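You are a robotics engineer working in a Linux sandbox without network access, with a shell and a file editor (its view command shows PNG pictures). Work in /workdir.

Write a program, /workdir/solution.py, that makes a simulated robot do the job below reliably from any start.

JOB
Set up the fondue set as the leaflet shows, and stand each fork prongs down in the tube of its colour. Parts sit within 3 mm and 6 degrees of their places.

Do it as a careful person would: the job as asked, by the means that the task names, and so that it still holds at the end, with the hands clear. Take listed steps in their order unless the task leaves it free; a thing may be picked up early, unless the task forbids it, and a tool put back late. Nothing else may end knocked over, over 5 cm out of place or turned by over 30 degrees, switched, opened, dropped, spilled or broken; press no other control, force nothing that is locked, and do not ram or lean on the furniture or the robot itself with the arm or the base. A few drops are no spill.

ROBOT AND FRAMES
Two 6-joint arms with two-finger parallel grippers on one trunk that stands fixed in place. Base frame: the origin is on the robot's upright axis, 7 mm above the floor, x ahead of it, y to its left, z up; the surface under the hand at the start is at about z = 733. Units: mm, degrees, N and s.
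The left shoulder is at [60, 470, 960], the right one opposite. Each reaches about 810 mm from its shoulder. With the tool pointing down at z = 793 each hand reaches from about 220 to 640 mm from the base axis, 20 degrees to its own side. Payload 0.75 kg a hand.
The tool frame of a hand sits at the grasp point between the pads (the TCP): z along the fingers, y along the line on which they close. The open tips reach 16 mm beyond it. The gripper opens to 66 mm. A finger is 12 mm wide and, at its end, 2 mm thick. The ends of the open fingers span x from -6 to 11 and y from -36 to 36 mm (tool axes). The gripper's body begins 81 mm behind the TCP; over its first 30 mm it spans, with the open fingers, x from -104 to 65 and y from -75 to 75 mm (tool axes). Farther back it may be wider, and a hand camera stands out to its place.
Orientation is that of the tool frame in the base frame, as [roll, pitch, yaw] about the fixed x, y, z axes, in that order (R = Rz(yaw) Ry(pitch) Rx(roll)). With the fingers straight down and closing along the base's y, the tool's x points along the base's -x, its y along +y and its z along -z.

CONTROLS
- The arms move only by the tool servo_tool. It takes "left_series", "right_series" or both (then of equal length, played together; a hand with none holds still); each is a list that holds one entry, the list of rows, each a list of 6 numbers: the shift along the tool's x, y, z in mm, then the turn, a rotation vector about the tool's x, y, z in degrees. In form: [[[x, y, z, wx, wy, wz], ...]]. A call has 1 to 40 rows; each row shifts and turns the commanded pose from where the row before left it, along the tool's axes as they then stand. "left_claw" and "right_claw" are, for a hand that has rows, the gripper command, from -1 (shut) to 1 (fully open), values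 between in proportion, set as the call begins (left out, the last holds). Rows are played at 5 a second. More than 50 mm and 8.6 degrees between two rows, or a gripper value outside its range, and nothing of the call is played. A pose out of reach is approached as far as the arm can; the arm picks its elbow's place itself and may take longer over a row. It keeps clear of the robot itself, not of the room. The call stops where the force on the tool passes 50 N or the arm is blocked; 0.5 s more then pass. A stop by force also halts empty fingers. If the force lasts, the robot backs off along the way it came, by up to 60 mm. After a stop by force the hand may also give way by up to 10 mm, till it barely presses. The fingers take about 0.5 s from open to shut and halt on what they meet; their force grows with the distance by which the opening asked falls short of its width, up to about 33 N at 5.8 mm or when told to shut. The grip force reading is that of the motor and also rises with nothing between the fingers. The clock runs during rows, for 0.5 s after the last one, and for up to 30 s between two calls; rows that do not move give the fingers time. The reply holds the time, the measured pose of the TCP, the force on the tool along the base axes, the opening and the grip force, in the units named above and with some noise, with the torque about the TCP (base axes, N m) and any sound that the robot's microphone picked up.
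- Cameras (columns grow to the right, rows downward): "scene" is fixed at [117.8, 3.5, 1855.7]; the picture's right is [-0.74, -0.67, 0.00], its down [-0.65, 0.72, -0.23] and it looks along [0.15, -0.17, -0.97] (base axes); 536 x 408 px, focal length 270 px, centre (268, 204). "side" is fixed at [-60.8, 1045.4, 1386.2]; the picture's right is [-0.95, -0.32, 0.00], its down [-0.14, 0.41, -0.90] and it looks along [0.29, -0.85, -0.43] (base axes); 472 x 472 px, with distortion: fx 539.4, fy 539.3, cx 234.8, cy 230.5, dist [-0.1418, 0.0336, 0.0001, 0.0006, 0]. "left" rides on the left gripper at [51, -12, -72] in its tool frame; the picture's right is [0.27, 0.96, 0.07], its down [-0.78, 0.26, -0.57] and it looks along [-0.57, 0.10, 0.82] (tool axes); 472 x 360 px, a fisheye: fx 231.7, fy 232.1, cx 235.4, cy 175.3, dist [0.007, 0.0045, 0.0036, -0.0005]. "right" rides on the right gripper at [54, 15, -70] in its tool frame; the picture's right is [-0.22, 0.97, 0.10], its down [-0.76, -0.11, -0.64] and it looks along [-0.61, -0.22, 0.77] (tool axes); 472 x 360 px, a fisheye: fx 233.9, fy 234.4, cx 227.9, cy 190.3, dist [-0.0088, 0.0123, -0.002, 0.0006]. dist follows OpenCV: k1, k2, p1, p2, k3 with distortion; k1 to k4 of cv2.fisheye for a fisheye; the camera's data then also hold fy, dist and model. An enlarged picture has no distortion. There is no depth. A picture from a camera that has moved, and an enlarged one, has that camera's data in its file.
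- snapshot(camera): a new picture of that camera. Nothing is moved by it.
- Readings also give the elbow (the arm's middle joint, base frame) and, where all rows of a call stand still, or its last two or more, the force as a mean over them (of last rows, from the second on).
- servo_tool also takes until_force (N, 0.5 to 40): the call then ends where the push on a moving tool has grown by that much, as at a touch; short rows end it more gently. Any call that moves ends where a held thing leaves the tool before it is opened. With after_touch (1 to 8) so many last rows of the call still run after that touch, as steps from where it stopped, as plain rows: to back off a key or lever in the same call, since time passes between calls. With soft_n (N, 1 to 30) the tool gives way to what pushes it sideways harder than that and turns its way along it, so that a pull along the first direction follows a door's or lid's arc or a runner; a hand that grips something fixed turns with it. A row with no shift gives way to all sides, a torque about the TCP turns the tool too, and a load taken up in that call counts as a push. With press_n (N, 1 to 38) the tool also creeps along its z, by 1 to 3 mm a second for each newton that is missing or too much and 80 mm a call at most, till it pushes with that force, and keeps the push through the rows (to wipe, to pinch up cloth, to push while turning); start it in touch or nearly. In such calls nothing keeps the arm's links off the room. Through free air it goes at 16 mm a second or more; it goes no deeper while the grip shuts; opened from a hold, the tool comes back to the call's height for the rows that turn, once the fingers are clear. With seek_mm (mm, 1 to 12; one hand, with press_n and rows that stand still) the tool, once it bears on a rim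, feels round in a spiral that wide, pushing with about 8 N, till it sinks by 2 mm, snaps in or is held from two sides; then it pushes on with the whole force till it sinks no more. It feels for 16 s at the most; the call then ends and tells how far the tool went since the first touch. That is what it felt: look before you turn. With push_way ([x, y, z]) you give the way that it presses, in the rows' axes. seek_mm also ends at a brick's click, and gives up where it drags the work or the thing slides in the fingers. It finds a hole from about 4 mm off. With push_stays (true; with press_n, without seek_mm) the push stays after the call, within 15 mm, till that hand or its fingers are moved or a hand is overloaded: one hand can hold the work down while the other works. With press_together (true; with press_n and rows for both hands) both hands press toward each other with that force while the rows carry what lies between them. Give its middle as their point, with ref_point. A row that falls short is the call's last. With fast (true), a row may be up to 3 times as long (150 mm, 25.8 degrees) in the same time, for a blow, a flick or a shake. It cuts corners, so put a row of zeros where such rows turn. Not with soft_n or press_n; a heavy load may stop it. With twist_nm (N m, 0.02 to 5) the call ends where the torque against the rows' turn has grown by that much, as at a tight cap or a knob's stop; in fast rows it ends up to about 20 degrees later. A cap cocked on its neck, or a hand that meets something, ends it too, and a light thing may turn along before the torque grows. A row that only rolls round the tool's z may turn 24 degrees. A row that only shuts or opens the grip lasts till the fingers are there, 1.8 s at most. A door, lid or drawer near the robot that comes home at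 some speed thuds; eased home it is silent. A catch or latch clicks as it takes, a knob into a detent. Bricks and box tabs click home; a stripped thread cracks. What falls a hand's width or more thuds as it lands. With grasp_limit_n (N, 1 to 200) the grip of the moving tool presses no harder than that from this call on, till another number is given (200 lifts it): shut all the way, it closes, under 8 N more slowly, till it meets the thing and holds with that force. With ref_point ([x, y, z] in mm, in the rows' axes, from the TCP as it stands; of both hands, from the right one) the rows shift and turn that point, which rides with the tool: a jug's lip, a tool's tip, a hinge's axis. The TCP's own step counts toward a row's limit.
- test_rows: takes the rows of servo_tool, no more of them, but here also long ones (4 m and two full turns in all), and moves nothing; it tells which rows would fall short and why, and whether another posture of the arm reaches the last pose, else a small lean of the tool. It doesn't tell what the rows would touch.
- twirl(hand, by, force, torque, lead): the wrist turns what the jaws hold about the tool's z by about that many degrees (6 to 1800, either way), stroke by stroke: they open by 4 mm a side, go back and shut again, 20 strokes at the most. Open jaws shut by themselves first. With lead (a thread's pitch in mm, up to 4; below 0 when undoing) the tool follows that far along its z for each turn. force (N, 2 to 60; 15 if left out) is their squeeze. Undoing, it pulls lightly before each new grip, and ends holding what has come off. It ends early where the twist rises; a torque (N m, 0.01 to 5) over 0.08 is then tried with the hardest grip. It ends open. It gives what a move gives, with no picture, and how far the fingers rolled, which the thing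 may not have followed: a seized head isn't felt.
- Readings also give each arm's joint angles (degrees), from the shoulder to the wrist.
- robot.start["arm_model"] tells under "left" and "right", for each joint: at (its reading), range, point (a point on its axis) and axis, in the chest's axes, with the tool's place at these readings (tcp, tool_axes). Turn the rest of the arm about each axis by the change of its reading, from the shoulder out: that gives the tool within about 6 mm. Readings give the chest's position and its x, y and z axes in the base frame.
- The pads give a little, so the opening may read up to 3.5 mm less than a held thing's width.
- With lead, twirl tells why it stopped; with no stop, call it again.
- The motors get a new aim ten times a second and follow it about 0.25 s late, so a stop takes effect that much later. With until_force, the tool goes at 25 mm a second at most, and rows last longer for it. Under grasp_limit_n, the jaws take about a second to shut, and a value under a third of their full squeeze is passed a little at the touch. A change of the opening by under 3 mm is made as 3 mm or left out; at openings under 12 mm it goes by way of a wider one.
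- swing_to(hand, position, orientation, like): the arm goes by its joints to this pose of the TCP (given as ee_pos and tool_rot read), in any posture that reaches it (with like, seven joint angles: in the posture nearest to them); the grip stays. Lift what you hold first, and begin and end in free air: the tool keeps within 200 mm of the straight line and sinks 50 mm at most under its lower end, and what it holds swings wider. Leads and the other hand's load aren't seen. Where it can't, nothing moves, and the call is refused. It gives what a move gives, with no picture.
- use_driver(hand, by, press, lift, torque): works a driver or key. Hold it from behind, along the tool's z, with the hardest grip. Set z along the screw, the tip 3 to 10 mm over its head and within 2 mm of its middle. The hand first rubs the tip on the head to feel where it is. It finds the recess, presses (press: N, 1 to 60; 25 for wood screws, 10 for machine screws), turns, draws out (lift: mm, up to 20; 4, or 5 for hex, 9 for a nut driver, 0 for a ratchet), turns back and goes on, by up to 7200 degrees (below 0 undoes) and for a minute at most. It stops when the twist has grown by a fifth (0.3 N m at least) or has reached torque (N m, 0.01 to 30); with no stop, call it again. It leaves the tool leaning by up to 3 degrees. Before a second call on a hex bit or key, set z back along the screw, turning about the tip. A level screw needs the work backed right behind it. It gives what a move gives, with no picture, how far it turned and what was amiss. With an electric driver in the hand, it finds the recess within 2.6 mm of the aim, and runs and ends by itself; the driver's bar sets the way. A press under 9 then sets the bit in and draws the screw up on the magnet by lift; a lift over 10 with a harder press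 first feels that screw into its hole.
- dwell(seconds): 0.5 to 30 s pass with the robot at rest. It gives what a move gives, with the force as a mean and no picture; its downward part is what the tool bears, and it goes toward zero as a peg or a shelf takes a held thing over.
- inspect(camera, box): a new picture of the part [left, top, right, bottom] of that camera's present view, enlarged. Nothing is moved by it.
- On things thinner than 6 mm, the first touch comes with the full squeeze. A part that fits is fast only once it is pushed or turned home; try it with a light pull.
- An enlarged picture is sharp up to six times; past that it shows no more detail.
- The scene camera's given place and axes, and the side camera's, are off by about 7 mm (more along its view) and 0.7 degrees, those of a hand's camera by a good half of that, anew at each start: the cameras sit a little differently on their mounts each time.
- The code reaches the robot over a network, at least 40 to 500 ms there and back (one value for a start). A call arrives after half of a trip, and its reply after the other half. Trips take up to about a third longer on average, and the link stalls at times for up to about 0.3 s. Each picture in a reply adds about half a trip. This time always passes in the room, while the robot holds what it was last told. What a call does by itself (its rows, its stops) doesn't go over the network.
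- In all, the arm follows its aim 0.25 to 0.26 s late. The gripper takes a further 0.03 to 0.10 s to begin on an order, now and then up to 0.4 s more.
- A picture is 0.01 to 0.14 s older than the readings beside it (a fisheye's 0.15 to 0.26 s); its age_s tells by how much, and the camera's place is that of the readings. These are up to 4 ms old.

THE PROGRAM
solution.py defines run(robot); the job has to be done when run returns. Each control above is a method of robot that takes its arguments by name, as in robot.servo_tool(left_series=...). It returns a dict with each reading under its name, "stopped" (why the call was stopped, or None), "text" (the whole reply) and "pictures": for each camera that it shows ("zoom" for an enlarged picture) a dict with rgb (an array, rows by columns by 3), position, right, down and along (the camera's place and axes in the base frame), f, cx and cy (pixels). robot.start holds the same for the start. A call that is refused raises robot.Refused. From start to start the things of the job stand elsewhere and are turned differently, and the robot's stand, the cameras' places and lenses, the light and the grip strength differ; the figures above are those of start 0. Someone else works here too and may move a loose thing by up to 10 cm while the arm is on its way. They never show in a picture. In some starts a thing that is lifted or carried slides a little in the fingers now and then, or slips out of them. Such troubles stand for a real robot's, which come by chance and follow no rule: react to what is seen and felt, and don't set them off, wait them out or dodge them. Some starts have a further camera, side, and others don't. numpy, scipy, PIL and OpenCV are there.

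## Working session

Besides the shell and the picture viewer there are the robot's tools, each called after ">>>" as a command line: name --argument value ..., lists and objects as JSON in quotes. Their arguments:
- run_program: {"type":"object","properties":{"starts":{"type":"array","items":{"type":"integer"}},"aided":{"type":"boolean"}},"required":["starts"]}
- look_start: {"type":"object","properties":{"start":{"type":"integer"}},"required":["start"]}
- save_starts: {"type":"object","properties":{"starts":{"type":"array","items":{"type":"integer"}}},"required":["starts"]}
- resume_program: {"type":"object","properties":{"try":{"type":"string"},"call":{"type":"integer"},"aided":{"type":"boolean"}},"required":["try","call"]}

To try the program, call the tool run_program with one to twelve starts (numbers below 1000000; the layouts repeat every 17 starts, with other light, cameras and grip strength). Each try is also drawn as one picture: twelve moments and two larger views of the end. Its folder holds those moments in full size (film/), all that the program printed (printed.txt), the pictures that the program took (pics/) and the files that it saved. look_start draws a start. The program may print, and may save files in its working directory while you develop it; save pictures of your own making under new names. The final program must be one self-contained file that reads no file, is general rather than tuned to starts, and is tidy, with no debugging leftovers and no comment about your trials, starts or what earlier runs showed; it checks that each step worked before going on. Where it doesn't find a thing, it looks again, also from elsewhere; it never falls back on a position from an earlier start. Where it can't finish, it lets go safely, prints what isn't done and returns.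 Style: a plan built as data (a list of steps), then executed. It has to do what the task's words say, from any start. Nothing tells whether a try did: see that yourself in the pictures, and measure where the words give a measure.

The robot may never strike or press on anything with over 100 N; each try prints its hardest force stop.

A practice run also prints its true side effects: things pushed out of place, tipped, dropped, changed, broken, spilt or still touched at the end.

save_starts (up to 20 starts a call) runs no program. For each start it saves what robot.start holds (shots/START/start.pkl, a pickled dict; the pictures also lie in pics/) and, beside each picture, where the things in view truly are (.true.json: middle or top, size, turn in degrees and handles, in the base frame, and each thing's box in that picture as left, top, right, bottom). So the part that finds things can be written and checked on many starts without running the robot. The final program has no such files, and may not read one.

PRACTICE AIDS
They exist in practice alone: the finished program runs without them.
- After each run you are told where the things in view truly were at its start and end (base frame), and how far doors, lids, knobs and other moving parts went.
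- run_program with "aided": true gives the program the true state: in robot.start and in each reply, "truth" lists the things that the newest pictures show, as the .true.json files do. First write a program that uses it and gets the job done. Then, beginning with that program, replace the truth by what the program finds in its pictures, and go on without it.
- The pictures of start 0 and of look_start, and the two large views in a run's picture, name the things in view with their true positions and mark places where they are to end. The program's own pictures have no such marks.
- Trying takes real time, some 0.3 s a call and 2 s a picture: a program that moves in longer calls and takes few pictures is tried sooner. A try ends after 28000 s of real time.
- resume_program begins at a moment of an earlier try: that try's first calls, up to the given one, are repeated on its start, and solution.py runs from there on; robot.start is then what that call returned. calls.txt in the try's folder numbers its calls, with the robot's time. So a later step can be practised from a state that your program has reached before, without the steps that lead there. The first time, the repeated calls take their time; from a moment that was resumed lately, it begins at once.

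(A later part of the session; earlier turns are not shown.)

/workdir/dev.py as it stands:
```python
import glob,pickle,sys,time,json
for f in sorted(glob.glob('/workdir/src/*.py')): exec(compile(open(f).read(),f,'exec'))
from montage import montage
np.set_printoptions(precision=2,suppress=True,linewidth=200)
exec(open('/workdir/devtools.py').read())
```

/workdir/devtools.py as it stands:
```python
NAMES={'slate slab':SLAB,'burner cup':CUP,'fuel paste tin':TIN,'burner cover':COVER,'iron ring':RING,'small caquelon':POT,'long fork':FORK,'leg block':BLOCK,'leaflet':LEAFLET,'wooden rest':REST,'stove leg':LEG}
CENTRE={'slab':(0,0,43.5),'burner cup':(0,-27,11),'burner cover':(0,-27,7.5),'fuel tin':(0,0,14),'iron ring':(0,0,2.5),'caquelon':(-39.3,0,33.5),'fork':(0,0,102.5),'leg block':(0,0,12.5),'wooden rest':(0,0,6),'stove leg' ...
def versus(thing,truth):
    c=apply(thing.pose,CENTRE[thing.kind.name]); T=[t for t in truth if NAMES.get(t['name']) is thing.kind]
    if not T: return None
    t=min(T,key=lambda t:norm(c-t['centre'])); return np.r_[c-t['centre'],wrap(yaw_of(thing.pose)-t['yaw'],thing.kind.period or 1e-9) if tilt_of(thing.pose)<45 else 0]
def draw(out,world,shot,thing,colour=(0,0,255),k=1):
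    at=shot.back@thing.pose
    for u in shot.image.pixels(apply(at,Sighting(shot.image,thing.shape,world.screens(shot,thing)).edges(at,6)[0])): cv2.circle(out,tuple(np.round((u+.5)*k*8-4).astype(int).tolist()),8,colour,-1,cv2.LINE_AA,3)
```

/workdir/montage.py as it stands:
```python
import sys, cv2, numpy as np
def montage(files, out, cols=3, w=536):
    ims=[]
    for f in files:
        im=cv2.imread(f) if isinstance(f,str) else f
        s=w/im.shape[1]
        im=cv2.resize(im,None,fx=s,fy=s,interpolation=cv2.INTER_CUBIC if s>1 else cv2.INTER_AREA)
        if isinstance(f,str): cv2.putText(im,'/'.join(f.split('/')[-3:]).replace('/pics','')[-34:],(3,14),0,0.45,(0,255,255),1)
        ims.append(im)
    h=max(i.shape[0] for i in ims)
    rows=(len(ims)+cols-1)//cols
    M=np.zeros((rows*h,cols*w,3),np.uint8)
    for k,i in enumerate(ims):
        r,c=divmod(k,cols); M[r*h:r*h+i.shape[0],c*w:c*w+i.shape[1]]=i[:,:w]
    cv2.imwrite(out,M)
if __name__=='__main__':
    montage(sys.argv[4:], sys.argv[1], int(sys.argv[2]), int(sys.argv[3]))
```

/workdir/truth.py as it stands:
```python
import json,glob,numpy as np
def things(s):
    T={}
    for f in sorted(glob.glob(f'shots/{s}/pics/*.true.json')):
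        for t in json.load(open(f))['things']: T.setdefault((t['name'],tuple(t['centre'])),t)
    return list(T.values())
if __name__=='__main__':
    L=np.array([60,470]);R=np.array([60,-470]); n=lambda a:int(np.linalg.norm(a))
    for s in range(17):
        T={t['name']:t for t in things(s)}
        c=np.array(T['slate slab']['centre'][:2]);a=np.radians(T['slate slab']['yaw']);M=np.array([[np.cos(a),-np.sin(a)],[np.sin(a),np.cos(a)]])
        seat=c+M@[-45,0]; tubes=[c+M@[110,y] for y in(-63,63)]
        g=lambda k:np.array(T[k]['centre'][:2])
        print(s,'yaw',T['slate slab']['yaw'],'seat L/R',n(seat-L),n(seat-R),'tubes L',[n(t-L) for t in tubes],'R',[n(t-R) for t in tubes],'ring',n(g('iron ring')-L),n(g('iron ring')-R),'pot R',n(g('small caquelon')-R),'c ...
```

```bash
cd /workdir && cat src/j_work.py
```

```text
# ---------------------------------------------------------------------------
# Skills: calibrating, finding, picking, placing and recovering
# ---------------------------------------------------------------------------

# Where a part is offered in turn until it goes in: along and across the hand, in units of the step's play.
OFFERS = ((0, 0), (0, 0), (1, 0), (-1, 0), (0, 1), (0, -1), (2, 0), (-2, 0), (0, 2), (0, -2), (3, 0), (-3, 0))
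# The parts of the table at which a hand's camera looks for a thing that doesn't show from above.
LOOKOUTS = ((420, -200), (420, 150), (400, -480), (400, 400), (620, -300), (620, 100))


@dataclass(eq=False)
class Step:
    """One part and its place on the slab."""
    text: str
    parts: list             # any loose one of these serves
    place: np.ndarray
    depth: float            # how far the part sinks into, or over, what takes it
    stage: int = 0          # the steps of one stage may come in any order
    guides: tuple = ()      # the steps whose parts take this one
    after: tuple = ()       # other steps that have to be done first
    play: float = 1.0       # by how many millimetres an offer is moved after one that failed
    allowed: tuple = (3.0, 6.0)     # how far off, and how far turned, it may seem; more if its place holds it captive
    part: Thing = None      # the part that is in the place
    tries: int = 0
    done: bool = False

    def error(self):
        """How far the part is from its place, as a share of what is allowed."""
        off, kind = inverse(self.place) @ self.part.local, self.part.kind
        yaw = wrap(yaw_of(off), kind.period) if kind.period and not kind.slender else 0.0
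        distance = math.hypot(*off[:2, 3], max(off[2, 3], 0.3 * -off[2, 3]))
        return max(distance / self.allowed[0], math.hypot(tilt_of(off), yaw) / self.allowed[1])

    def passes(self):
        """Whether the part is well within its limits; with each try, less is asked."""
        return self.error() < min(0.6 + 0.1 * self.tries, 1.0)


class Worker:
    def __init__(self, robot):
        self.robot, self.world = robot, World(robot)
        self.planner = Planner(self.world)
        self.shunned = []       # the grasps that were tried since a step last went well

    # Getting about

    @staticmethod
    def parking(arm):
        return flat(230, 680 * arm.sign, 1080, 50 * arm.sign) @ turn(1, 180)

    def travel(self, arm, tool):
        """Takes a hand to a pose; the other one gets out of the way unless it holds something."""
        other = self.world.other_arm(arm)
        if not other.held:
            self.park(other)
        path, arm.ceiling = self.planner.route(arm, tool), -np.inf
        arm.follow(path)
        arm.ceiling = tool[2, 3]

    def park(self, *arms):
        """Parks these hands, the highest first."""
        for arm in sorted(arms, key=lambda arm: -arm.hand.pose[2, 3]):
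            if not arm.parked:
                arm.ceiling = -np.inf
                arm.follow(self.planner.route(arm, self.parking(arm)))
                arm.parked = True

    def reset(self, arm):
        """Parks a hand that is high above the table in a way that makes its command known again."""
        arm.swing(self.parking(arm))
        arm.parked = True

    def go_to_see(self, arm, points, distances, seen_from=(), apart=None):
        views = self.planner.viewpoints(arm, points, distances, seen_from, apart)
        if len(views):
            self.travel(arm, views[0])
        return len(views) > 0

    # Finding things

    def prepare(self):
        """Finds the things and calibrates the arms; returns the tube of each colour."""
        world = self.world
        for arm in world.arms:
            self.reset(arm)
        world.survey()
        self.locate([world.slab])
        for arm in world.arms:
            self.calibrate(arm)
        shot = self.look_over()
        self.locate([world.slab])
        self.planner.mark_ground()
        return world.tube_colours(shot)

    def calibrate(self, arm):
        """Learns how the camera sits from the fingers, and the errors of the joints from views of the slab."""
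        world, seen_from, misses = self.world, [], 0
        while len(seen_from) < 3 + misses:
            points = apply(world.slab.pose, SLAB.points)
            if not self.go_to_see(arm, points[::20], (170, 230, 300), seen_from, world.slab):
                break
            if not seen_from:
                self.find_mount(arm)
                arm.grip(WIDEST)
            seen_from.append(arm.joints)
            shot = world.shots(arm, points, 1)[0]
            fit = world.measure(shot, world.slab, news=False)
            if fit.score > SEEN + max(0.06 - 0.03 * misses, 0):
                world.absorb(shot, world.slab, fit)
            elif (misses := misses + 1) > 3 or not world.still_there(world.slab):
                raise Trouble("the slab isn't where it was")

    def find_mount(self, arm):
        """Fits the fingers at three openings, and takes the fit that agrees best with the other two."""
        world, found = self.world, []
        for opening in (30, 42, 54):
            arm.grip(opening, 5)
            ends = [(x, y * (opening / 2 + 6), z) for x, z in ((-8, 0), (10, FINGER_TIP + 12)) for y in (-1, 1)]
            shot = world.shots(arm, apply(arm.hand.pose, ends), 1)[0]
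            sighting = Sighting(shot.image, seen_fingers(arm.opening))
            found.append((shot, sighting.fit(shot.back @ arm.hand.pose, world.belief.doubt(arm.hand, arm.camera), 16)))
        shot, fit = min(found, key=lambda entry: sum(gap(entry[1].at, other.at)[0] for _, other in found))
        if not fit.good:
            raise Trouble(f"the {arm.side} camera doesn't show the fingers")
        world.absorb(shot, arm.hand, fit)

    def locate(self, parts):
        """One of these that is loose and whose place is known; if there is none, the hands' cameras search."""
        world, parts = self.world, [part for part in parts if not part.seated]
        for x, y in LOOKOUTS:
            if any(part.located for part in parts):
                break
            arm = next(arm for arm in world.arms if arm.sign * y > 0)
            area = apply(world.table.pose, [(x + dx, y + dy, 0) for dx in (-60, 60) for dy in (-60, 60)])
            if self.go_to_see(arm, area, (260, 330)):
                world.search(world.top_shot_by(arm), parts)
        found = [part for part in parts if part.located]
        if not found:
            raise Trouble(f"the {parts[0].name} is nowhere to be seen")
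        return found[0]

    @staticmethod
    def near(thing, point, reach=110):
        points = apply(thing.pose, thing.kind.points)
        return points[np.linalg.norm(points - point, axis=1) < reach]

    # Picking

    def look_at_loose(self, arm, thing, tool):
        """Measures a thing that is about to be gripped; if it doesn't show, it may lie higher, lower or askew."""
        world = self.world
        holders = [(world.block, world.nudge(world.block))] if thing.parent is world.block else []
        askew = loose((3, 3, 8, 6, 6, 0), upright_at(thing.pose, thing.shape.middle))
        for jolt in (world.nudge(thing), world.nudge(thing) + askew):
            if world.look(arm, self.near(thing, tool[:3, 3]), holders + [(thing, jolt)])[thing].good:
                return
        thing.missed.append(thing.middle)
        raise Trouble(f"the {thing.name} isn't where it was")

    def pick(self, thing, move):
        arm, grasp = move.arm, move.grasp

        def tool():
            return thing.pose @ move.spin @ grasp.at

        arm.claw = grasp.opening
        self.travel(arm, shift(z=HOVER) @ tool())
        self.look_at_loose(arm, thing, tool())
        arm.hover(tool(), TIPS, 13, 1.5)
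        self.look_at_loose(arm, thing, tool())
        arm.hover(tool(), TIPS, 4, 1.2)
        if arm.sink(tool(), TIPS) > 3.2:
            raise Trouble(f"the fingers don't get down to the {thing.name}")
        arm.grip(0)
        if arm.empty or not -4.5 < arm.opening - grasp.width < 3:
            arm.grip(grasp.opening)
            thing.missed.append(thing.middle)
            raise Trouble(f"the fingers didn't close on the {thing.name}")
        self.take(arm, thing, move)
        arm.straight(shift(z=HOVER) @ arm.hand.pose, 0.3 * arm.pace)
        self.look_in_hand(arm)

    def take(self, arm, thing, move):
        """From now on the thing rides in the hand. The pads have centred it, and may have turned a thin wall."""
        local, spin = inverse(arm.hand.pose) @ thing.pose @ move.spin, adjoint(inverse(move.spin))
        doubt = spin @ self.world.belief.doubt(thing, arm.hand) @ spin.T
        doubt += loose((0.4, 0.6, 0.4, 1, 0.5, 1 if move.grasp.width > 6 else 3.5), move.grasp.at @ shift(z=10))
        local[1, 3] -= (local @ move.grasp.at)[1, 3]
        arm.held, arm.source = thing, (thing.parent, thing.pose)
        thing.put(arm.hand, local, doubt)
        thing.seated, thing.missed = False, []
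        arm.load(thing.kind.mass)

    @staticmethod
    def slide(arm):
        """The covariance of a slide in the fingers."""
        return loose((3, 0.4, 3, 3, 5, 1.5), inverse(arm.held.local) @ shift(z=10))

    def look_in_hand(self, arm):
        thing, slide = arm.held, self.slide(arm)
        sinking = loose((0, 0, 12, 0, 0, 0), upright_at(thing.pose, thing.shape.middle))
        for reach, jolt in ((110, slide), (155, 6 * slide), (155, 3 * slide + sinking)):
            if self.world.look(arm, self.near(thing, arm.hand.pose[:3, 3], reach), [(thing, jolt)])[thing].good:
                return
        raise Trouble(f"the {thing.name} doesn't sit in the hand as it should")

    # Placing

    def set_down(self, arm, places, costs=0.0):
        """Sets the held thing down at the best of these places on the table."""
        thing, place = arm.held, self.planner.place_for(arm, places, 35, costs)
        self.travel(arm, shift(z=35) @ place @ inverse(thing.local))
        fit = self.world.look(arm, self.near(thing, arm.hand.pose[:3, 3], 190), [(thing, self.slide(arm))])[thing]
        tool = place @ inverse(thing.local)
        if fit.good:
            arm.hover(tool, TIPS, 8, 3)
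        if arm.sink(tool, TIPS, -1) > 15 and fit.good:
            raise Trouble(f"the {thing.name} doesn't get down to the table")
        self.let_go(arm, place, self.world.table)
        self.world.look(arm, self.near(thing, arm.hand.pose[:3, 3], 190), [(thing, self.world.nudge(thing))])

    def target_of(self, step):
        """The step's place, shifted toward the parts that take it."""
        shifts = [(guide.part.local - guide.place)[:2, 3] for guide in step.guides]
        return self.world.slab.pose @ shift(*np.mean([(0, 0), *shifts], 0)) @ step.place

    def look_at_place(self, arm, step, height):
        """Measures the held part against what takes it."""
        world, thing = self.world, arm.held
        takers = [world.slab] + [guide.part for guide in step.guides]
        things = [(taker, world.nudge(taker, 2, 1)) for taker in takers] + [(thing, self.slide(arm))]
        below = max(height - step.depth + 10, 0) * UP
        points = self.near(thing, arm.hand.pose[:3, 3], 190)
        landmarks = self.near(world.slab, self.target_of(step)[:3, 3], 80)
        fits = world.look(arm, np.vstack([points, points - below, landmarks]), things)
        if not any(fits[taker].good for taker in takers) and not fits[world.slab].hidden:
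            raise Trouble("the slab isn't where it was")
        if not fits[thing].good:
            self.look_in_hand(arm)
        if thing.kind.slender:
            points = self.near(thing, thing.pose[:3, 3] + max(step.depth - height, 0) * UP, 50)
            for looker in (arm, world.other_arm(arm)):
                if not looker.parked:
                    world.look(looker, np.vstack([points, points - below - 15 * UP]),
                               [(world.slab, None), (thing, 0.3 * self.slide(arm))], 1)

    def post_spotter(self, arm, mouth):
        """Brings a hand to where its camera sees the mouth of a tube, since fingers may hide their own fork's end."""
        world, points = self.world, mouth + np.outer(np.arange(5, 70, 10), UP)
        with contextlib.suppress(NoWay):
            if self.go_to_see(arm, points, (200, 260, 320), apart=world.other_arm(arm).held):
                world.look(arm, self.near(world.slab, mouth, 200), [(world.slab, None)], 1)

    @staticmethod
    def entered(thing, target, depth):
        """Whether a part is down in what takes it, and neither caught on its rim nor beside it."""
        rises = apply(thing.pose - target, thing.kind.sole)[:, 2]
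        return rises.max() < np.clip(0.7 * depth, 4.5, 10) and norm(apply(thing.pose - target, depth * UP)[:2]) < 7

    def insert(self, arm, step):
        """Brings the held part down into its place and lets go."""
        thing, rise, target = arm.held, step.depth + 25, self.target_of(step)
        spin = inverse(target) @ self.planner.place_for(arm, target @ thing.kind.turns, rise)

        def aim(along=0, across=0):
            tool = self.target_of(step) @ spin @ inverse(thing.local)
            aside = step.play * (across * tool[:3, 1] + along * np.cross(tool[:3, 1], UP))
            return shift(*aside[:2]) @ tool, thing.local[:3, 3]

        self.travel(arm, shift(z=rise) @ aim()[0])
        if thing.kind.slender:
            self.post_spotter(self.world.other_arm(arm), apply(target, step.depth * UP))
        self.look_at_place(arm, step, rise)
        for offer in OFFERS:
            self.planner.place_for(arm, (self.target_of(step) @ spin)[None], rise)
            arm.hover(*aim(), step.depth + 7, 1.5)
            self.look_at_place(arm, step, step.depth + 7)
            arm.hover(*aim(*offer), step.depth + 2.5, 0.7)
            height = arm.sink(*aim(*offer), min(0.15 * step.depth, 3))
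            if height < 15:
                self.look_at_place(arm, step, height)
                if self.entered(thing, self.target_of(step) @ spin, step.depth):
                    break
        else:
            raise Trouble(f"the {thing.name} doesn't go into its place")
        for tolerance in step.play * np.array([1.0, 1.3, 1.6]):
            arm.hover(*aim(), 2, 0.7 * tolerance, 5, free=False)
            arm.sink(*aim(), 0.4)
            if norm(arm.offset(*aim())[:2]) < tolerance:
                break
        self.let_go(arm, self.target_of(step) @ spin, self.world.slab)

    def let_go(self, arm, target, onto):
        """Opens the fingers and lifts the hand clear."""
        thing = arm.held
        arm.load(0.0)
        turned = turn(2, yaw_of(thing.pose @ inverse(target))) @ target
        place = pose([*thing.pose[:2, 3], target[2, 3]], turned[:3, :3])
        arm.held = None
        thing.put(onto, inverse(onto.pose) @ place, loose((0, 0, 0.3, 0.3, 0.3, 0), upright_at(place, (0, 0, 0))))
        thing.loosen(self.world.nudge(thing, 1, 1.5))
        arm.grip(min(arm.opening + RELEASE, WIDEST))
        top = apply(place, thing.kind.points)[:, 2].max()
        arm.straight(shift(z=max(HOVER, top + 20 - apply(arm.hand.pose, TIPS)[2])) @ arm.hand.pose, 10)

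    def look_at_seated(self, arm, thing, place):
        """Measures a part that was put in its place, from other sides if it doesn't show."""
        world, seen_from = self.world, []
        if thing.kind.slender:
            thing.loosen(loose((1, 1, 0.5, 3, 3, 10), shift(z=25)))
        settling = loose((3, 3, 3, 3, 3, 3 if thing.kind.period else 0))
        while True:
            points = self.near(thing, thing.middle)
            if world.look(arm, points, [(world.slab, None), (thing, settling)])[thing].good:
                self.bed(thing, place)
                return
            seen_from.append(arm.joints)
            if len(seen_from) > 2 or not self.go_to_see(arm, points[::5], (110, 160), seen_from, thing):
                thing.lose()
                raise Trouble(f"the {thing.name} didn't stay in its place")

    def bed(self, thing, place):
        """A part that seems to be about as low as its place, or lower, rests on what takes it."""
        if thing.local[2, 3] - place[2, 3] < 1.2:
            at = shift(z=place[2, 3] - thing.local[2, 3]) @ thing.local
            self.world.belief.absorb(thing, self.world.slab, at, np.diag([0, 0, 10, 0, 0, 0]))

    def recheck(self, step):
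        """Whether a part that seemed to be out of its place passes when it is seen from near by."""
        thing = step.part
        arm = min(self.world.arms, key=lambda arm: gap(arm.shoulder, thing.pose)[0])
        thing.loosen(self.world.nudge(thing, 1, 1.5))
        if self.go_to_see(arm, self.near(thing, thing.middle)[::5], (110, 160), apart=thing):
            self.look_at_seated(arm, thing, step.place)
        return step.passes()

    def install(self, step):
        """Carries out one step, by way of the table if no single grasp serves."""
        self.locate([self.world.slab])
        if step.part and self.recheck(step):
            return
        thing = step.part or self.locate(step.parts)
        for _ in range(3):
            self.park(*self.world.arms)
            move = self.planner.move_for(thing, self.target_of(step), step.depth + 25, self.shunned)
            self.shunned.append(move.grasp)
            self.pick(thing, move)
            if move.spot is None:
                self.insert(move.arm, step)
                self.look_at_seated(move.arm, thing, step.place)
                thing.seated, step.part, self.shunned = True, thing, []
                return
            self.set_down(move.arm, move.spot @ thing.kind.turns)
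            self.shunned.pop()
        raise Trouble(f"the {thing.name} doesn't come within reach of its place")

    # Recovering

    def look_over(self):
        self.park(*self.world.arms)
        return self.world.survey()

    @staticmethod
    def back_off(arm):
        """Lifts a hand to the height from which it came down, and notes if it has lost its load."""
        if arm.held and arm.empty:
            arm.load(0.0)
            arm.held.lose()
            arm.held = None
        rise, arm.ceiling = arm.ceiling - arm.hand.pose[2, 3], -np.inf
        if rise > 5:
            arm.straight(shift(z=rise) @ arm.hand.pose, 10)

    def put_back(self, arm):
        """Sets the held thing down where it was taken, or on free table near there."""
        thing, (support, source) = arm.held, arm.source
        places, costs = self.planner.free_places(thing)
        costs += np.linalg.norm(carried(places, thing.shape.middle[None])[:, 0] - apply(source, thing.shape.middle),
                                axis=1) / 150
        if support is self.world.table:
            places, costs = np.concatenate([places, [source]]), np.append(costs, 0)
        turns = thing.kind.turns
        self.set_down(arm, (places[:, None] @ turns).reshape(-1, 4, 4), np.repeat(costs, len(turns)))

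    def recover(self):
        """After a trouble: both hands empty and parked."""
        arms = sorted((arm for arm in self.world.arms if not arm.parked), key=lambda arm: bool(arm.held))
        for arm in arms:
            self.back_off(arm)
        for arm in arms:
            if arm.held:
                self.put_back(arm)
            self.park(arm)
            self.reset(arm)

    def retreat(self):
        """The last resort: a hand lowers what it holds until it bears on something, lets go, rises and swings away."""
        for arm in self.world.arms:
            start, table = arm.hand.pose, self.world.table.pose[2, 3]
            if arm.held:
                thing = arm.held
                with contextlib.suppress(Trouble):
                    arm.sink(shift(z=table - apply(thing.pose, thing.kind.points)[:, 2].min()) @ start, TIPS)
                arm.load(0.0)
                arm.held = None
                thing.put(self.world.table, inverse(self.world.table.pose) @ thing.pose, loose((5, 5, 5, 5, 5, 5)))
                arm.grip(arm.opening + RELEASE)
            if not arm.parked:
                tools = np.array([shift(z=rise) @ start for rise in np.arange(0, max(table + 300 - start[2, 3], 1), 20)])
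                arm.straight(tools[np.isfinite(strain(arm.joints_for(tools), 7)).cumprod().sum() - 1])
                self.reset(arm)
```

```bash
cd /workdir && cat dev_tail.py && cat lg.sh show.sh build.sh
```

```text
# ======== dev instrumentation ========
import time, traceback, pickle, os
np.set_printoptions(precision=1,suppress=True,linewidth=200)
LOG=open('log.txt','w'); G={'truth':[], 'n':0,'clock':0,'t0':time.time(),'call':0,'shots':[]}
def log(*a): print('%5.0f #%d'%(G['clock'],G['call']),*a,file=LOG,flush=True)
class Spy:
    def __init__(s,r): s.r=r; s.start=r.start; s.Refused=r.Refused
    def __getattr__(s,n):
        def f(**k):
            r=getattr(s.r,n)(**k); G['call']+=1; G['clock']=r.get('clock',G['clock']); G['reply']=r
            if r.get('truth'): G['truth']=r['truth']
            if r.get('stopped'): log('STOPPED',*[r[s+k] for s in('left','right') if s in r['stopped'] for k in('_wrist_force','_joint angles','_opening')])
            for line in r.get('text','').split('\n'):
                if any(w in line.lower() for w in('sound','thud','click','heard')): log('SOUND',line[:150])
            return r
        return f
def wrapm(cls,name,after=None,before=None):
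    old=getattr(cls,name)
    def new(*a,**k):
        if before: before(*a,**k)
        r=old(*a,**k)
        if after: after(r,*a,**k)
        return r
    setattr(cls,name,staticmethod(new) if isinstance(cls.__dict__[name],staticmethod) else new)
def sd(w,a,b): return np.sqrt(np.diag(w.belief.doubt(a,b)))
def _pre(w,shot,thing,jolt=None,news=True,margin=0): G['pre']=shot.back@thing.pose
def _meas(fit,w,shot,thing,jolt=None,news=True,margin=0):
    G["w"]=w
    if not shot.arm and jolt is None and (thing.parent is w.table or thing.parent is w.slab and fit.length>600): return
    if not hasattr(shot,'n'): G['n']+=1; shot.n=G['n']; shot.out=np.ascontiguousarray((255*(shot.image.rgb[...,::-1]/255.)**.7).astype('u1'))
    if not shot.arm:
        mv=gap(G['pre'],shot.back@thing.pose); G.setdefault('top',[]).append('%s%s %.2f/%d%s'%(thing.name.split()[-1 if not thing.colour else 0][:4],'*'*thing.seated,fit.score,fit.length,' MOVED %.1f %.1f'%mv if sum(mv)>.01 else ''))
        draw(shot.out,w,shot,thing,(0,0,255) if fit.score>SEEN else (255,0,255)); return
    c=shift(*thing.shape.middle); d=unstep(inverse(G['pre']@c)@fit.at@c)
    log('   pic',shot.n,thing.name,'score %.2f len %d'%(fit.score,fit.length),'d',d,'' if fit.score>SEEN else 'MISS')
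    if fit.length>0:
        draw(shot.out,w,shot,thing,(0,0,255) if fit.score>SEEN else (255,0,255)); cv2.imwrite('o%03d.jpg'%shot.n,shot.out,[1,85])
    if KEEP and shot.arm: G['shots'].append(dict(n=shot.n,name=thing.name,kind=thing.kind.name,pic=dict(rgb=shot.image.rgb,f=shot.image.f,cx=shot.image.centre[0]+.5,cy=shot.image.centre[1]+.5),at=shot.back@thing.pose,pre=G['pre'],score=fit.score,hand=shot.back@shot.arm.hand.pose,opening=shot.arm.opening,held=shot.arm.held is thing,table=shot.back@w.table.pose,others=[(t.kind.name,shot.back@t.pose) for t in w.others(thing)]))
KEEP=False
wrapm(World,'measure',_meas,_pre)
def true_rel(w,thing):
    """truth of a thing (nearest of its kind) relative to the true slab, next to the belief"""
    T=G['truth']; sl=[t for t in T if t['name']=='slate slab']; c=apply(thing.pose,CENTRE[thing.kind.name]); C=[t for t in T if NAMES.get(t['name']) is thing.kind]
    if sl: G['slab']=flat(*sl[0]['centre'],sl[0]['yaw'])@shift(z=-43.5)
    if not C or 'slab' not in G: return ''
    t=min(C,key=lambda t:norm(c-t['centre'])); rel=apply(inverse(G['slab']),t['centre'])
    return 'true %s yaw %.0f tilt %s belief-true %s'%(rel,wrap(t['yaw']-yaw_of(G['slab'])),t['tilt'],apply(inverse(w.slab.pose),c)-rel)
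def _look(r,w,arm,points,things,most=2):
    th=things[-1][0]; log('  ',th.name,'tilt %.1f'%tilt_of(th.pose),true_rel(w,th),*(['inhand',th.local[:3,3],'sd',sd(w,th,w.slab)[:3]] if th is arm.held and th.kind is FORK else []))
wrapm(World,'look',_look)
wrapm(World,'find',lambda r,w,sh,se,th:log('find',th.name,(th.middle,round(tilt_of(th.pose)),true_rel(w,th)) if th.located else 'NOT FOUND'))
def _srv(shot,w):
    log('survey',', '.join(G.pop('top',[])))
    if hasattr(shot,'n'): cv2.imwrite('s%03d.jpg'%shot.n,shot.out,[1,80])
wrapm(World,'survey',_srv)
def _ins(r,k,step): log('DONE',step.part.name,'error %.2f'%step.error(),unstep(inverse(step.place)@step.part.local),true_rel(k.world,step.part))
wrapm(Worker,'install',_ins)
wrapm(Worker,'find_mount',lambda f,k,arm:log('mount',k.world.belief.mean[arm.camera.index]))
wrapm(Worker,'calibrate',lambda r,k,arm:log('calib',arm.side,'off',k.world.belief.mean[arm.offsets],'base',k.world.belief.mean[arm.base.index],'cam',k.world.belief.mean[arm.camera.index],'sd',sd(k.world,arm.hand,k.world.slab)))
wrapm(Planner,'move_for',lambda m,p,th,*a,**k:log('MOVE',th.name,m.arm.side,'cost %.1f'%m.cost,'grasp',[g is m.grasp for g in th.kind.grasps].index(True),'final' if m.spot is None else apply(m.spot,th.shape.middle),'real %.0f'%(time.time()-G['t0'])))
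def _str(r,arm,tool,*a,**k): log('     straight err',arm.hand.pose[:3,3]-tool[:3,3],'%.1f'%gap(arm.hand.pose,tool)[1],'open',arm.opening)
wrapm(Arm,'straight',_str)
def _crp(r,arm,tool,point,*a,**k): log('     creep err',apply(arm.hand.pose,point)-apply(tool,point),'%.1f'%gap(arm.hand.pose,tool)[1],'sl',''.join('-0+'[int(round(v))+1] for v in arm.slack),'open',arm.opening)
wrapm(Arm,'creep',_crp)
wrapm(Arm,'grip',lambda r,arm,o,*a,**k:log('   grip',o,'->',arm.opening,G['reply'][arm.side+'_grip_force']))
G['moves']=[]
def _fb(arm,path,free=True): G['mv']=dict(side=arm.side,q0=arm.joints.copy(),goal=path[-1],rows=len(path),free=free,s0=arm.slack.copy())
def _fa(r,arm,path,free=True):
    fr=chain(arm.joints); lev=np.zeros(6)
    if arm.held and arm.mass: m=apply(fr[-1]@arm.held.local,arm.held.shape.middle); lev=np.array([np.cross(m-f[:3,3],UP)@f[:3,k] for f,k in zip(fr,JOINT_AXES)])
    G['moves'].append(dict(G['mv'],q=arm.joints.copy(),cmd=arm.command.copy(),slack=arm.slack.copy(),held=arm.held.kind.name if arm.held and arm.mass else '',lev=lev,F=np.r_[G['reply'][arm.side+'_wrist_force'],G['reply'][arm.side+'_moment']],call=G['call']))
wrapm(Arm,'follow',_fa,_fb)
wrapm(Worker,'travel',lambda r,k,arm,tool:log('   travel',arm.side,'err',arm.hand.pose[:3,3]-tool[:3,3],'q',np.round(arm.joints).astype(int),'open',arm.opening))
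wrapm(Worker,'entered',lambda r,th,t,d:log('   entered',r,'%.1f %.1f'%(apply(th.pose-t,th.kind.sole)[:,2].max(),norm(apply(th.pose-t,d*UP)[:2]))))
wrapm(Arm,'sink',lambda r,arm,tool,point,*a:log('   sink',arm.offset(tool,point)))
wrapm(Arm,'hover',lambda r,arm,tool,point,h,*a,**k:log('   hover',h,arm.offset(tool,point)))
_init=Trouble.__init__
def dump(w,name):
    fr=[w.table,w.overhead]+w.things+[f for a in w.arms for f in(a.base,a.hand,a.camera)]; ix=lambda f:next((i for i,g in enumerate(fr) if g is f),None)
    pickle.dump(dict(mean=w.belief.mean,cov=w.belief.covariance,frames=[(ix(f.parent),f.nominal,getattr(f,'seated',0)) for f in fr],arms=[dict(joints=a.joints,opening=a.opening,claw=a.claw,parked=a.parked,held=ix(a.held)) for a in w.arms],ground=G.get('ground')),open(name,'wb'))
wrapm(Planner,'mark_ground',lambda r,p:G.update(ground=p.ground))
def _ti(s,*a):
    log('TROUBLE',*a); _init(s,*a)
    if 'w' in G: dump(G['w'],'state%d.pkl'%G['call'])
Trouble.__init__=_ti
_run=run
def run(robot):
    pickle.dump({k:v for k,v in robot.start.items()},open('start.pkl','wb'))
    try: (experiment if 'experiment' in globals() else _run)(Spy(robot))
    except Exception: log(traceback.format_exc()); print(traceback.format_exc()[-160:])
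    final(); log('END real %.0f'%(time.time()-G['t0']))
    pickle.dump(G['moves'],open('moves.pkl','wb'))
    if KEEP: pickle.dump(G['shots'],open('shots.pkl','wb'))
_print=print
def print(*a,**k):
    if 'file' in k or not str(a[0]).startswith('Trouble'): _print(*a,**k)
_mk=make_plan
def make_plan(w,t): G['plan']=_mk(w,t); return G['plan']
def final():
    w=G.get('w')
    for st in G.get('plan',[]):
        if st.part: log('FINAL',st.part.name,'tries',st.tries,'error %.2f'%st.error(),true_rel(w,st.part))
#!/bin/bash
# short view of the logs of a run
for d in runs/$1_start*; do echo "== ${d##*start}: $(grep END $d/log.txt | tr -s ' ') $(grep -E 'TROUBLE|SOUND|Error|NOT FOUND' $d/log.txt | sed -E 's/^ *[0-9]+ //; s/TROUBLE (the )?//; s/ arm was stopped \(stopped in row/ stop/; s/\((left|right) hand\): (the)?//; s/\(the readings.*//; s/held thing left the tool.*/slip/; s/force on the tool.*/force/; s/ +/ /g' | cut -c1-60 | head -${2:-12} | tr '\n' ';')"; echo "   $(grep -o -E '[a-z]+\*? [0-9./]+ MOVED [0-9. ]+' $d/log.txt | awk '$4>3||/\*/{printf "%s %s/%s; ",$1,$4,$5}' | cut -c1-120) $(grep DONE $d/log.txt | sed -E 's/.*DONE (burner |fuel |stove |iron )?(...).*error ([0-9.]+).*/\2 \3/' | awk '$2>0.45{printf "%s %s ",$1,$2}') offers+$(grep -c -E 'hover (8.5|20.5|12.5|25.5|11.5|9.5|72.5)' $d/log.txt | awk '{print $1-12}')"; done
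#!/bin/bash
# show.sh RUN START FROM TO [exclude-regex] [width]
awk -v a=$3 -v b=$4 '{n=substr($2,2)+0; if(n>=a&&n<=b)print}' runs/$1_start$2/log.txt | grep -v -E "${5:-creep|hover}" | sed -E 's/^ *[0-9]+ //; s/ +/ /g; s/\[ /[/g; s/ \]/]/g; s/belief-true/b-t/; s/score //' | cut -c1-${6:-130}
#!/bin/bash
# build.sh            -> final program;  build.sh dev [extra.py] -> instrumented
cd /workdir
cat src/*.py > solution.py
if [ "$1" = dev ]; then cat devtools.py dev_tail.py $2 >> solution.py; fi
python3 -m py_compile solution.py && wc -l solution.py
```

```bash
cd /workdir && cp -r src src_bak8 && cat sub.py t_plan.py && cat t_stop.py | head -40
```

```text
def sub(path, *pairs):
    s=open(path).read()
    for a,b in pairs:
        assert s.count(a)==1,(path,a,s.count(a))
        s=s.replace(a,b)
    open(path,'w').write(s)
def between(path,a,b,new):
    s=open(path).read(); i=s.index(a); j=s.index(b,i+1) if b else len(s)
    open(path,'w').write(s[:i]+new+s[j:])
exec(open('dev.py').read())
import truth
def world_of(s):
    st=pickle.load(open(f'shots/{s}/start.pkl','rb'))
    class R: start=st
    w=World(R); T=truth.things(s); z=[t for t in T if t['name']=='slate slab'][0]['foot_top_z'][0]; w.table.nominal=shift(z=z); w.belief.covariance*=1e-3
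    free={k.name:[t for t in w.things if t.kind is k] for k in NAMES.values()}
    for t in T:
        k=NAMES.get(t['name'])
        if not k or not free[k.name]: continue
        if k is FORK: P=flat(*t['centre'],t['yaw'])@turn(1,-90)
        else: P=flat(*t['centre'],t['yaw'])
        P=P@shift(*-np.array(CENTRE[k.name])); P[2,3]=z+(6 if k is FORK else 12 if k is RING else 5 if k is LEG else 0)
        free[k.name].pop().put(w.table,inverse(w.table.pose)@P,np.zeros((6,6)))
    for a in w.arms: a.joints=solve(inverse(a.shoulder)@flat(230,a.sign*680,1080,a.sign*50)@turn(1,180)); a.parked=True
    return w
if __name__=='__main__':
  for s in map(int,sys.argv[1:]):
    w=world_of(s); P=Planner(w); P.mark_ground(); S=w.slab.pose; t0=time.time(); line=''
    for st in make_plan(w,dict(zip(COLOURS,TUBES))):
        out=[]; th=next(p for p in st.parts if not p.seated); th.seated=True; rise=st.depth+25
        if not th.located: line+=' ?'; continue
        for _ in range(3):
            try: m=P.move_for(th,S@st.place,rise)
            except Trouble as e: out.append('NONE'); break
            a=m.arm; q0=a.joints; t1=th.pose@m.spin@m.grasp.at; k=[g is m.grasp for g in th.kind.grasps].index(True); rows=''; target=S@st.place
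            try:
                a.opening=a.claw=m.grasp.opening; r=P.route(a,shift(z=HOVER)@t1)
                o=w.other_arm(a)
                if o.held:
                    a.joints=a.joints_for(t1); a.held=th; th.put(a.hand,inverse(m.grasp.at),np.zeros((6,6))); o.held=None; o.joints=o.joints_for(shift(z=HOVER)@o.hand.pose); P.route(o,Worker.parking(o)); o.joints=o.joints_for(Worker.parking(o))
                a.joints=a.joints_for(shift(z=HOVER)@t1); a.held=th; a.opening=m.grasp.width; a.claw=0; th.put(a.hand,inverse(m.grasp.at),np.zeros((6,6)))
                target=m.spot if m.spot is not None and False else P.place_for(a,m.spot@th.kind.turns,25) if m.spot is not None else P.place_for(a,target@th.kind.turns,rise)
                r2=P.route(a,shift(z=rise if m.spot is None else 25)@target@m.grasp.at)
            except Trouble as e: rows='NOROUTE'
            t=inverse(m.grasp.at)[:3,3]
            out.append('%s%.0f%s'%(a.side[0],m.cost,rows)+('(%.0f)'%(np.degrees(np.arctan2(t[2]-12,3-t[0])),) if th.kind is FORK and m.spot is None else ''))
            if th.kind.mass>.1: out[-1]+='[%.1f %.1f d%d]'%(7+burden(a.joints_for(t1))**.25,7+burden(a.joints_for(target@m.grasp.at))**.25,k//18%2)
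            if m.spot is not None and False: a.joints=a.joints_for(target@m.grasp.at); continue
            a.held=None; a.joints=q0; th.put(w.table,inverse(w.table.pose)@target,np.zeros((6,6)))
            if m.spot is None: break
        line+=' '+'>'.join(out)
    print(s,S[:2,3].round(),round(yaw_of(S)),line.replace(', ',','),'t%.0f'%(time.time()-t0),flush=True)
exec(open('dev.py').read())
import re
for f in sorted(glob.glob('runs/%s*/log.txt'%sys.argv[1])):
    for l in open(f):
        m=re.search(r'MOVE (.*?) (left|right) cost (\S+) grasp (\d+)',l)
        if m: mv=m[1][-6:]+' '+m[3]+' g'+m[4]
        m=re.search(r'#(\d+) STOPPED (\[.*?\]) (\[.*?\]) (\S+)',l)
        if m and float(m[4])>1:
            j=eval(m[3]); q=np.array([j[0],j[1],j[3],j[4],j[5],j[6]]); print(f[14:16],m[1],mv,np.round(eval(m[2])),q.round(),'w %.2f'%(7+burden(q)**.25),m[4])
```

```bash
cd /workdir && ./show.sh 029 16 600 700 'hover' 150
```

```text
#607 survey slab 0.57/1902, leaf 0.60/1663, caqu* 0.66/1308, ring* 0.63/491, rest 0.63/1086, bloc 0.65/525, cove* 0.49/36, cup* 0.00/0, tin* 0.00/0, r
#607 MOVE green fork left cost 4.4 grasp 6 [363.4 62.9 741.6] real 857
#608 travel left err [-0. 1.2 0.] q [-34 30 100 10 56 47] open 23.9
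#609 pic 149 green fork 0.37 len 373 d [-0. -0.5 -0.6 -0.1 -0.2 0.] MISS
#609 green fork tilt 90.1 true [-283.2 -228.7 6.5] yaw 23 tilt 90 b-t [-2.1 0.4 -1.6]
#610 pic 150 green fork 0.44 len 404 d [-15.7 1.4 1. 0.3 10.6 -5.] 
#610 green fork tilt 79.6 true [-283.2 -228.7 6.5] yaw 23 tilt 90 b-t [-3.7 1.4 -16.7]
#611 creep err [-1.1 0.2 0.7] 0.5 sl -+-++- open 23.9
#612 creep err [-0.1 0.8 0.9] 0.4 sl 0+0+-- open 23.9
#614 pic 151 green fork 0.53 len 131 d [0.4 2.8 0.5 1.7 0.1 -2.2] 
#614 pic 152 green fork 0.32 len 223 d [0.4 -0.4 -0. -0.3 -0.2 0.] MISS
#614 green fork tilt 79.5 true [-283.2 -228.7 6.5] yaw 23 tilt 90 b-t [-5.2 3.7 -16.5]
#615 creep err [1.7 0.2 3.2] 0.4 sl -+++-- open 24.3
#616 creep err [1.8 0.2 3.1] 0.3 sl 0+0--- open 24.3
#617 creep err [1.8 0.3 3.1] 0.2 sl 0+0--- open 24.2
#618 creep err [1.8 0.3 3.] 0.0 sl 0+0--- open 24.3
#619 creep err [1.7 0.3 2.9] 0.4 sl 0+0--+ open 24.1
#620 creep err [1.8 0.3 2.9] 0.4 sl 0+0--+ open 24.1
#621 creep err [1.8 0.4 2.9] 0.4 sl 0+0--+ open 24.3
#622 creep err [1.9 0.4 2.9] 0.7 sl 0+0--+ open 24.4
#623 creep err [2.1 0.3 4.3] 0.9 sl 0+0--0 open 24.6
#624 creep err [2.2 0.2 7.] 1.1 sl 0+0--0 open 24.8
#624 sink [2.2 0.2 6.7]
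#624 TROUBLE the fingers don't get down to the green fork
#625 straight err [-1.9 0.3 -6.3] 0.8 open 23.9
#637 find green fork (array([424.1, 212.7, 741.6]), 90, 'true [-283.2 -228.7 6.5] yaw 23 tilt 90 b-t [-1.9 0.3 -1.8]')
#637 survey slab 0.57/1902, leaf 0.60/1663, caqu* 0.66/1308, ring* 0.63/491, rest 0.63/1086, bloc 0.64/525, cove* 0.50/36, cup* 0.00/0, tin* 0.00/0, r
#637 MOVE green fork left cost 4.4 grasp 17 [313.4 112.9 741.5] real 889
#638 travel left err [-0.6 -1. 0.] q [-27 25 110 -8 43 -114] open 23.9
#639 pic 154 green fork 0.34 len 255 d [-1.4 -0.4 -0.3 0.3 0.1 0.1] MISS
#639 green fork tilt 90.0 true [-283.2 -228.7 6.5] yaw 23 tilt 90 b-t [-1.9 0.3 -1.8]
#640 pic 155 green fork 0.51 len 328 d [-25.9 -3.1 3.6 -0.5 15.7 6.6] 
#640 green fork tilt 74.4 true [-283.2 -228.7 6.5] yaw 23 tilt 90 b-t [-4.7 -4.6 -27.1]
#641 creep err [0. 0.3 0.3] 0.2 sl -+-++- open 23.9
#642 creep err [0.4 0.3 -0.4] 0.0 sl 0+00-0 open 23.9
#644 pic 156 green fork 0.38 len 101 d [-0.5 -5. -0.2 -3.2 0.3 -3.8] 
#644 pic 157 green fork 0.38 len 132 d [-0.5 0.4 1.4 1.1 -0.1 -0.2] 
#644 green fork tilt 74.1 true [-283.2 -228.7 6.5] yaw 23 tilt 90 b-t [-4.5 -9.5 -28.]
#645 creep err [3.6 0.4 7.3] 0.8 sl --++-- open 23.1
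#646 creep err [3.7 0.5 7.4] 0.8 sl 0+0--+ open 23.3
#647 creep err [4. 0.5 7.4] 0.8 sl 0+0--+ open 22.8
#648 creep err [4.1 0.6 7.3] 1.2 sl 0+0--+ open 22.8
#649 creep err [4.3 0.7 7.5] 0.8 sl -+0+-- open 22.4
#650 creep err [4.2 0.8 7.4] 1.0 sl 0+0--+ open 22.5
#651 creep err [4.4 0.7 7.4] 0.8 sl -+0+-- open 22.1
#652 creep err [4.4 0.8 7.4] 0.9 sl 0+0--+ open 22.1
#653 creep err [3.7 0.7 4.7] 0.9 sl 0+0-++ open 23.1
#654 creep err [4.1 0.7 7.] 1.5 sl 0+0--+ open 22.8
#654 sink [4.1 0.7 11.6]
#654 TROUBLE the fingers don't get down to the green fork
#655 straight err [-6.2 -1.6 -14.9] 1.6 open 23.9
#667 find yellow fork (array([514.1, 225. , 741.4]), 90, 'true [-316.4 -145.9 6.5] yaw -169 tilt 90 b-t [-2. 0.7 -1.8]')
#667 survey slab 0.57/1902, leaf 0.60/1663, caqu* 0.66/1308, ring* 0.62/491, rest 0.63/1086, bloc 0.64/525, cove* 0.49/36, cup* 0.00/0, tin* 0.00/0, r
#667 MOVE yellow fork left cost 4.8 grasp 7 [363.4 62.9 741.5] real 922
#668 travel left err [0.3 0.7 0.1] q [-29 44 74 -15 58 -104] open 23.9
#669 pic 159 yellow fork 0.37 len 398 d [-0.8 0.9 0.3 -0.4 0.2 -0.1] MISS
#669 yellow fork tilt 89.9 true [-316.4 -145.9 6.5] yaw -169 tilt 90 b-t [-2. 0.7 -1.8]
#670 pic 160 yellow fork 0.34 len 423 d [-0.6 0.7 0.7 -0.5 0.2 -0.1] MISS
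#670 yellow fork tilt 89.9 true [-316.4 -145.9 6.5] yaw -169 tilt 90 b-t [-2. 0.7 -1.8]
#670 TROUBLE the yellow fork isn't where it was
#682 survey slab 0.57/1902, leaf 0.60/1663, caqu* 0.67/1308, ring* 0.63/494, rest 0.63/1086, bloc 0.64/525, cove* 0.48/36, cup* 0.00/0, tin* 0.00/0, r
#682 MOVE yellow fork left cost 4.9 grasp 13 [313.4 12.9 741.5] real 941
#683 travel left err [-0.6 -1.2 -0.2] q [-27 44 77 -26 56 85] open 23.9
#684 pic 162 yellow fork 0.40 len 144 d [0.3 1. 1.6 -0.4 -0.1 -0.] 
#684 yellow fork tilt 90.1 true [-316.4 -145.9 6.5] yaw -169 tilt 90 b-t [-1.2 0.7 -1.3]
#685 creep err [0.3 -1.1 1.2] 0.5 sl 0+0--+ open 23.9
#686 creep err [0.2 -0.1 1.] 0.3 sl 0+0+-- open 23.9
#687 pic 163 yellow fork 0.47 len 144 d [-0.2 -0.1 0.1 -0.1 -0.1 0.] 
#687 yellow fork tilt 90.1 true [-316.4 -145.9 6.5] yaw -169 tilt 90 b-t [-1.2 0.7 -1.3]
#688 creep err [-0.3 0.9 -1.1] 0.5 sl 0+0--+ open 23.9
#689 creep err [0.5 -0.1 0.8] 0.6 sl 0+0--+ open 23.9
#689 sink [0.5 -0.1 0.8]
#690 grip 0 -> 11.4 19.9
#691 straight err [0.7 -0.3 2.] 0.2 open 11.4
#692 pic 164 yellow fork 0.70 len 122 d [0.4 -0.3 0.2 0.1 0.5 -0.2] 
#692 yellow fork tilt 89.8 true [-317. -144. 54.5] yaw -71 tilt 90 b-t [-1. 0.9 -1.7] inhand [147.1 -0.2 -50.7] sd [1. 0.5 0.4]
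#693 travel left err [-0.5 3.2 -3.7] q [-61 44 79 -10 37 28] open 11.4
#694 pic 165 yellow fork 0.77 len 124 d [-0. -0. 0. -0. -0.1 -0.1] 
#694 yellow fork tilt 90.9 true [-57.7 -269. 38.5] yaw 19 tilt 91 b-t [0.3 0.2 -1.8] inhand [147. -0.1 -50.8] sd [0.8 0.4 0.4]
#695 creep err [1. 2.2 -3.] 0.4 sl 0+0--+ open 11.4
#696 creep err [0.6 -1.3 2.3] 0.7 sl 0+0--+ open 11.4
#697 creep err [0.1 -1.8 1.7] 0.9 sl 0+00-- open 11.4
#698 creep err [0.8 -1. 1.4] 0.6 sl 0+0++- open 11.4
#699 creep err [0.6 -0.8 1.3] 0.7 sl 0+0+++ open 11.4
#700 creep err [1.8 -3.1 4.] 1.2 sl 0+0--- open 11.4
#700 sink [1.8 -3.1 0.5]
```

```bash
cd /workdir && python3 montage.py /tmp/m.png 3 480 runs/029_start16/o149.jpg runs/029_start16/o150.jpg runs/029_start16/o159.jpg && grep -h -E "pic .* fork score" runs/029_start*/log.txt | awk '{for(i=1;i<=NF;i++) if($i=="score") {s=$(i+1); l=$(i+3)}; if(l>200) print int(s*20)/20}' | sort -n | uniq -c
```

```text
      8 0
      1 0.1
      2 0.15
      2 0.2
      3 0.25
     12 0.3
     10 0.35
     35 0.4
     48 0.45
     62 0.5
     42 0.55
     18 0.6
     20 0.65
      8 0.7
      2 0.75
```

View /tmp/m.png

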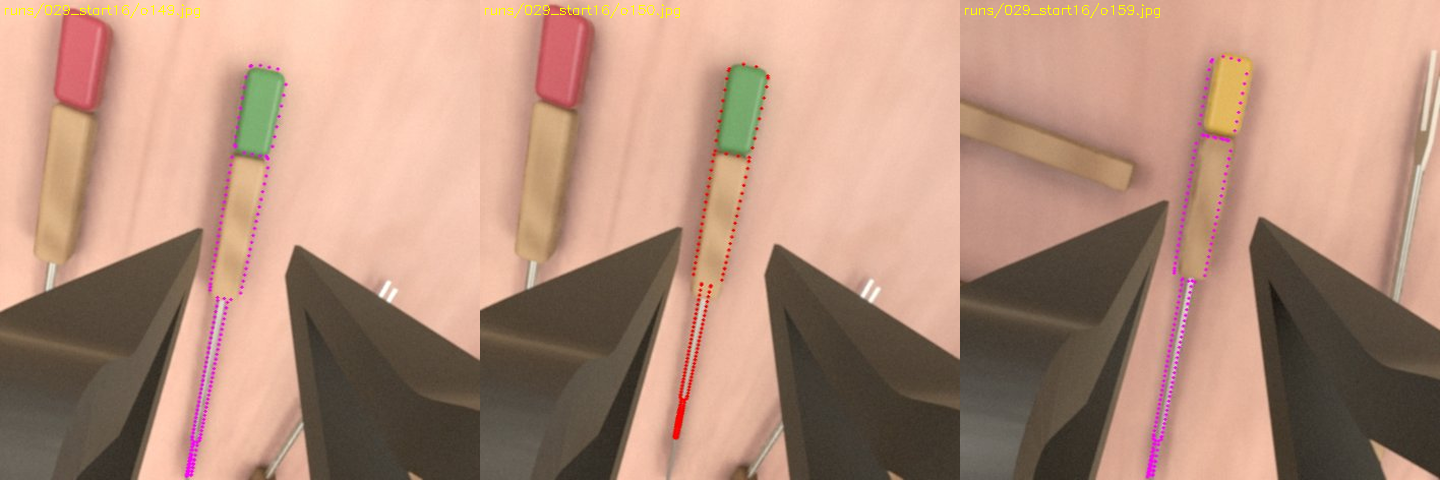

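```bash
cd /workdir && ls runs/*/shots.pkl | xargs ls -la | awk '{print $5,$9}'; cat dev.py; ls runs/029_start16/pics | head -3; ls runs/029_start16/pics | wc -l; du -sh runs; df -h /workdir | tail -1
```

```text
40416630 runs/020_start0/shots.pkl
119227716 runs/020_start1/shots.pkl
94972215 runs/020_start4/shots.pkl
57216592 runs/020_start7/shots.pkl
import glob,pickle,sys,time,json
for f in sorted(glob.glob('/workdir/src/*.py')): exec(compile(open(f).read(),f,'exec'))
from montage import montage
np.set_printoptions(precision=2,suppress=True,linewidth=200)
exec(open('/workdir/devtools.py').read())
000_left.json
000_left.png
000_right.json
932
3.5G	runs
/dev/vda        252G  4.9G   77G   6% /
```

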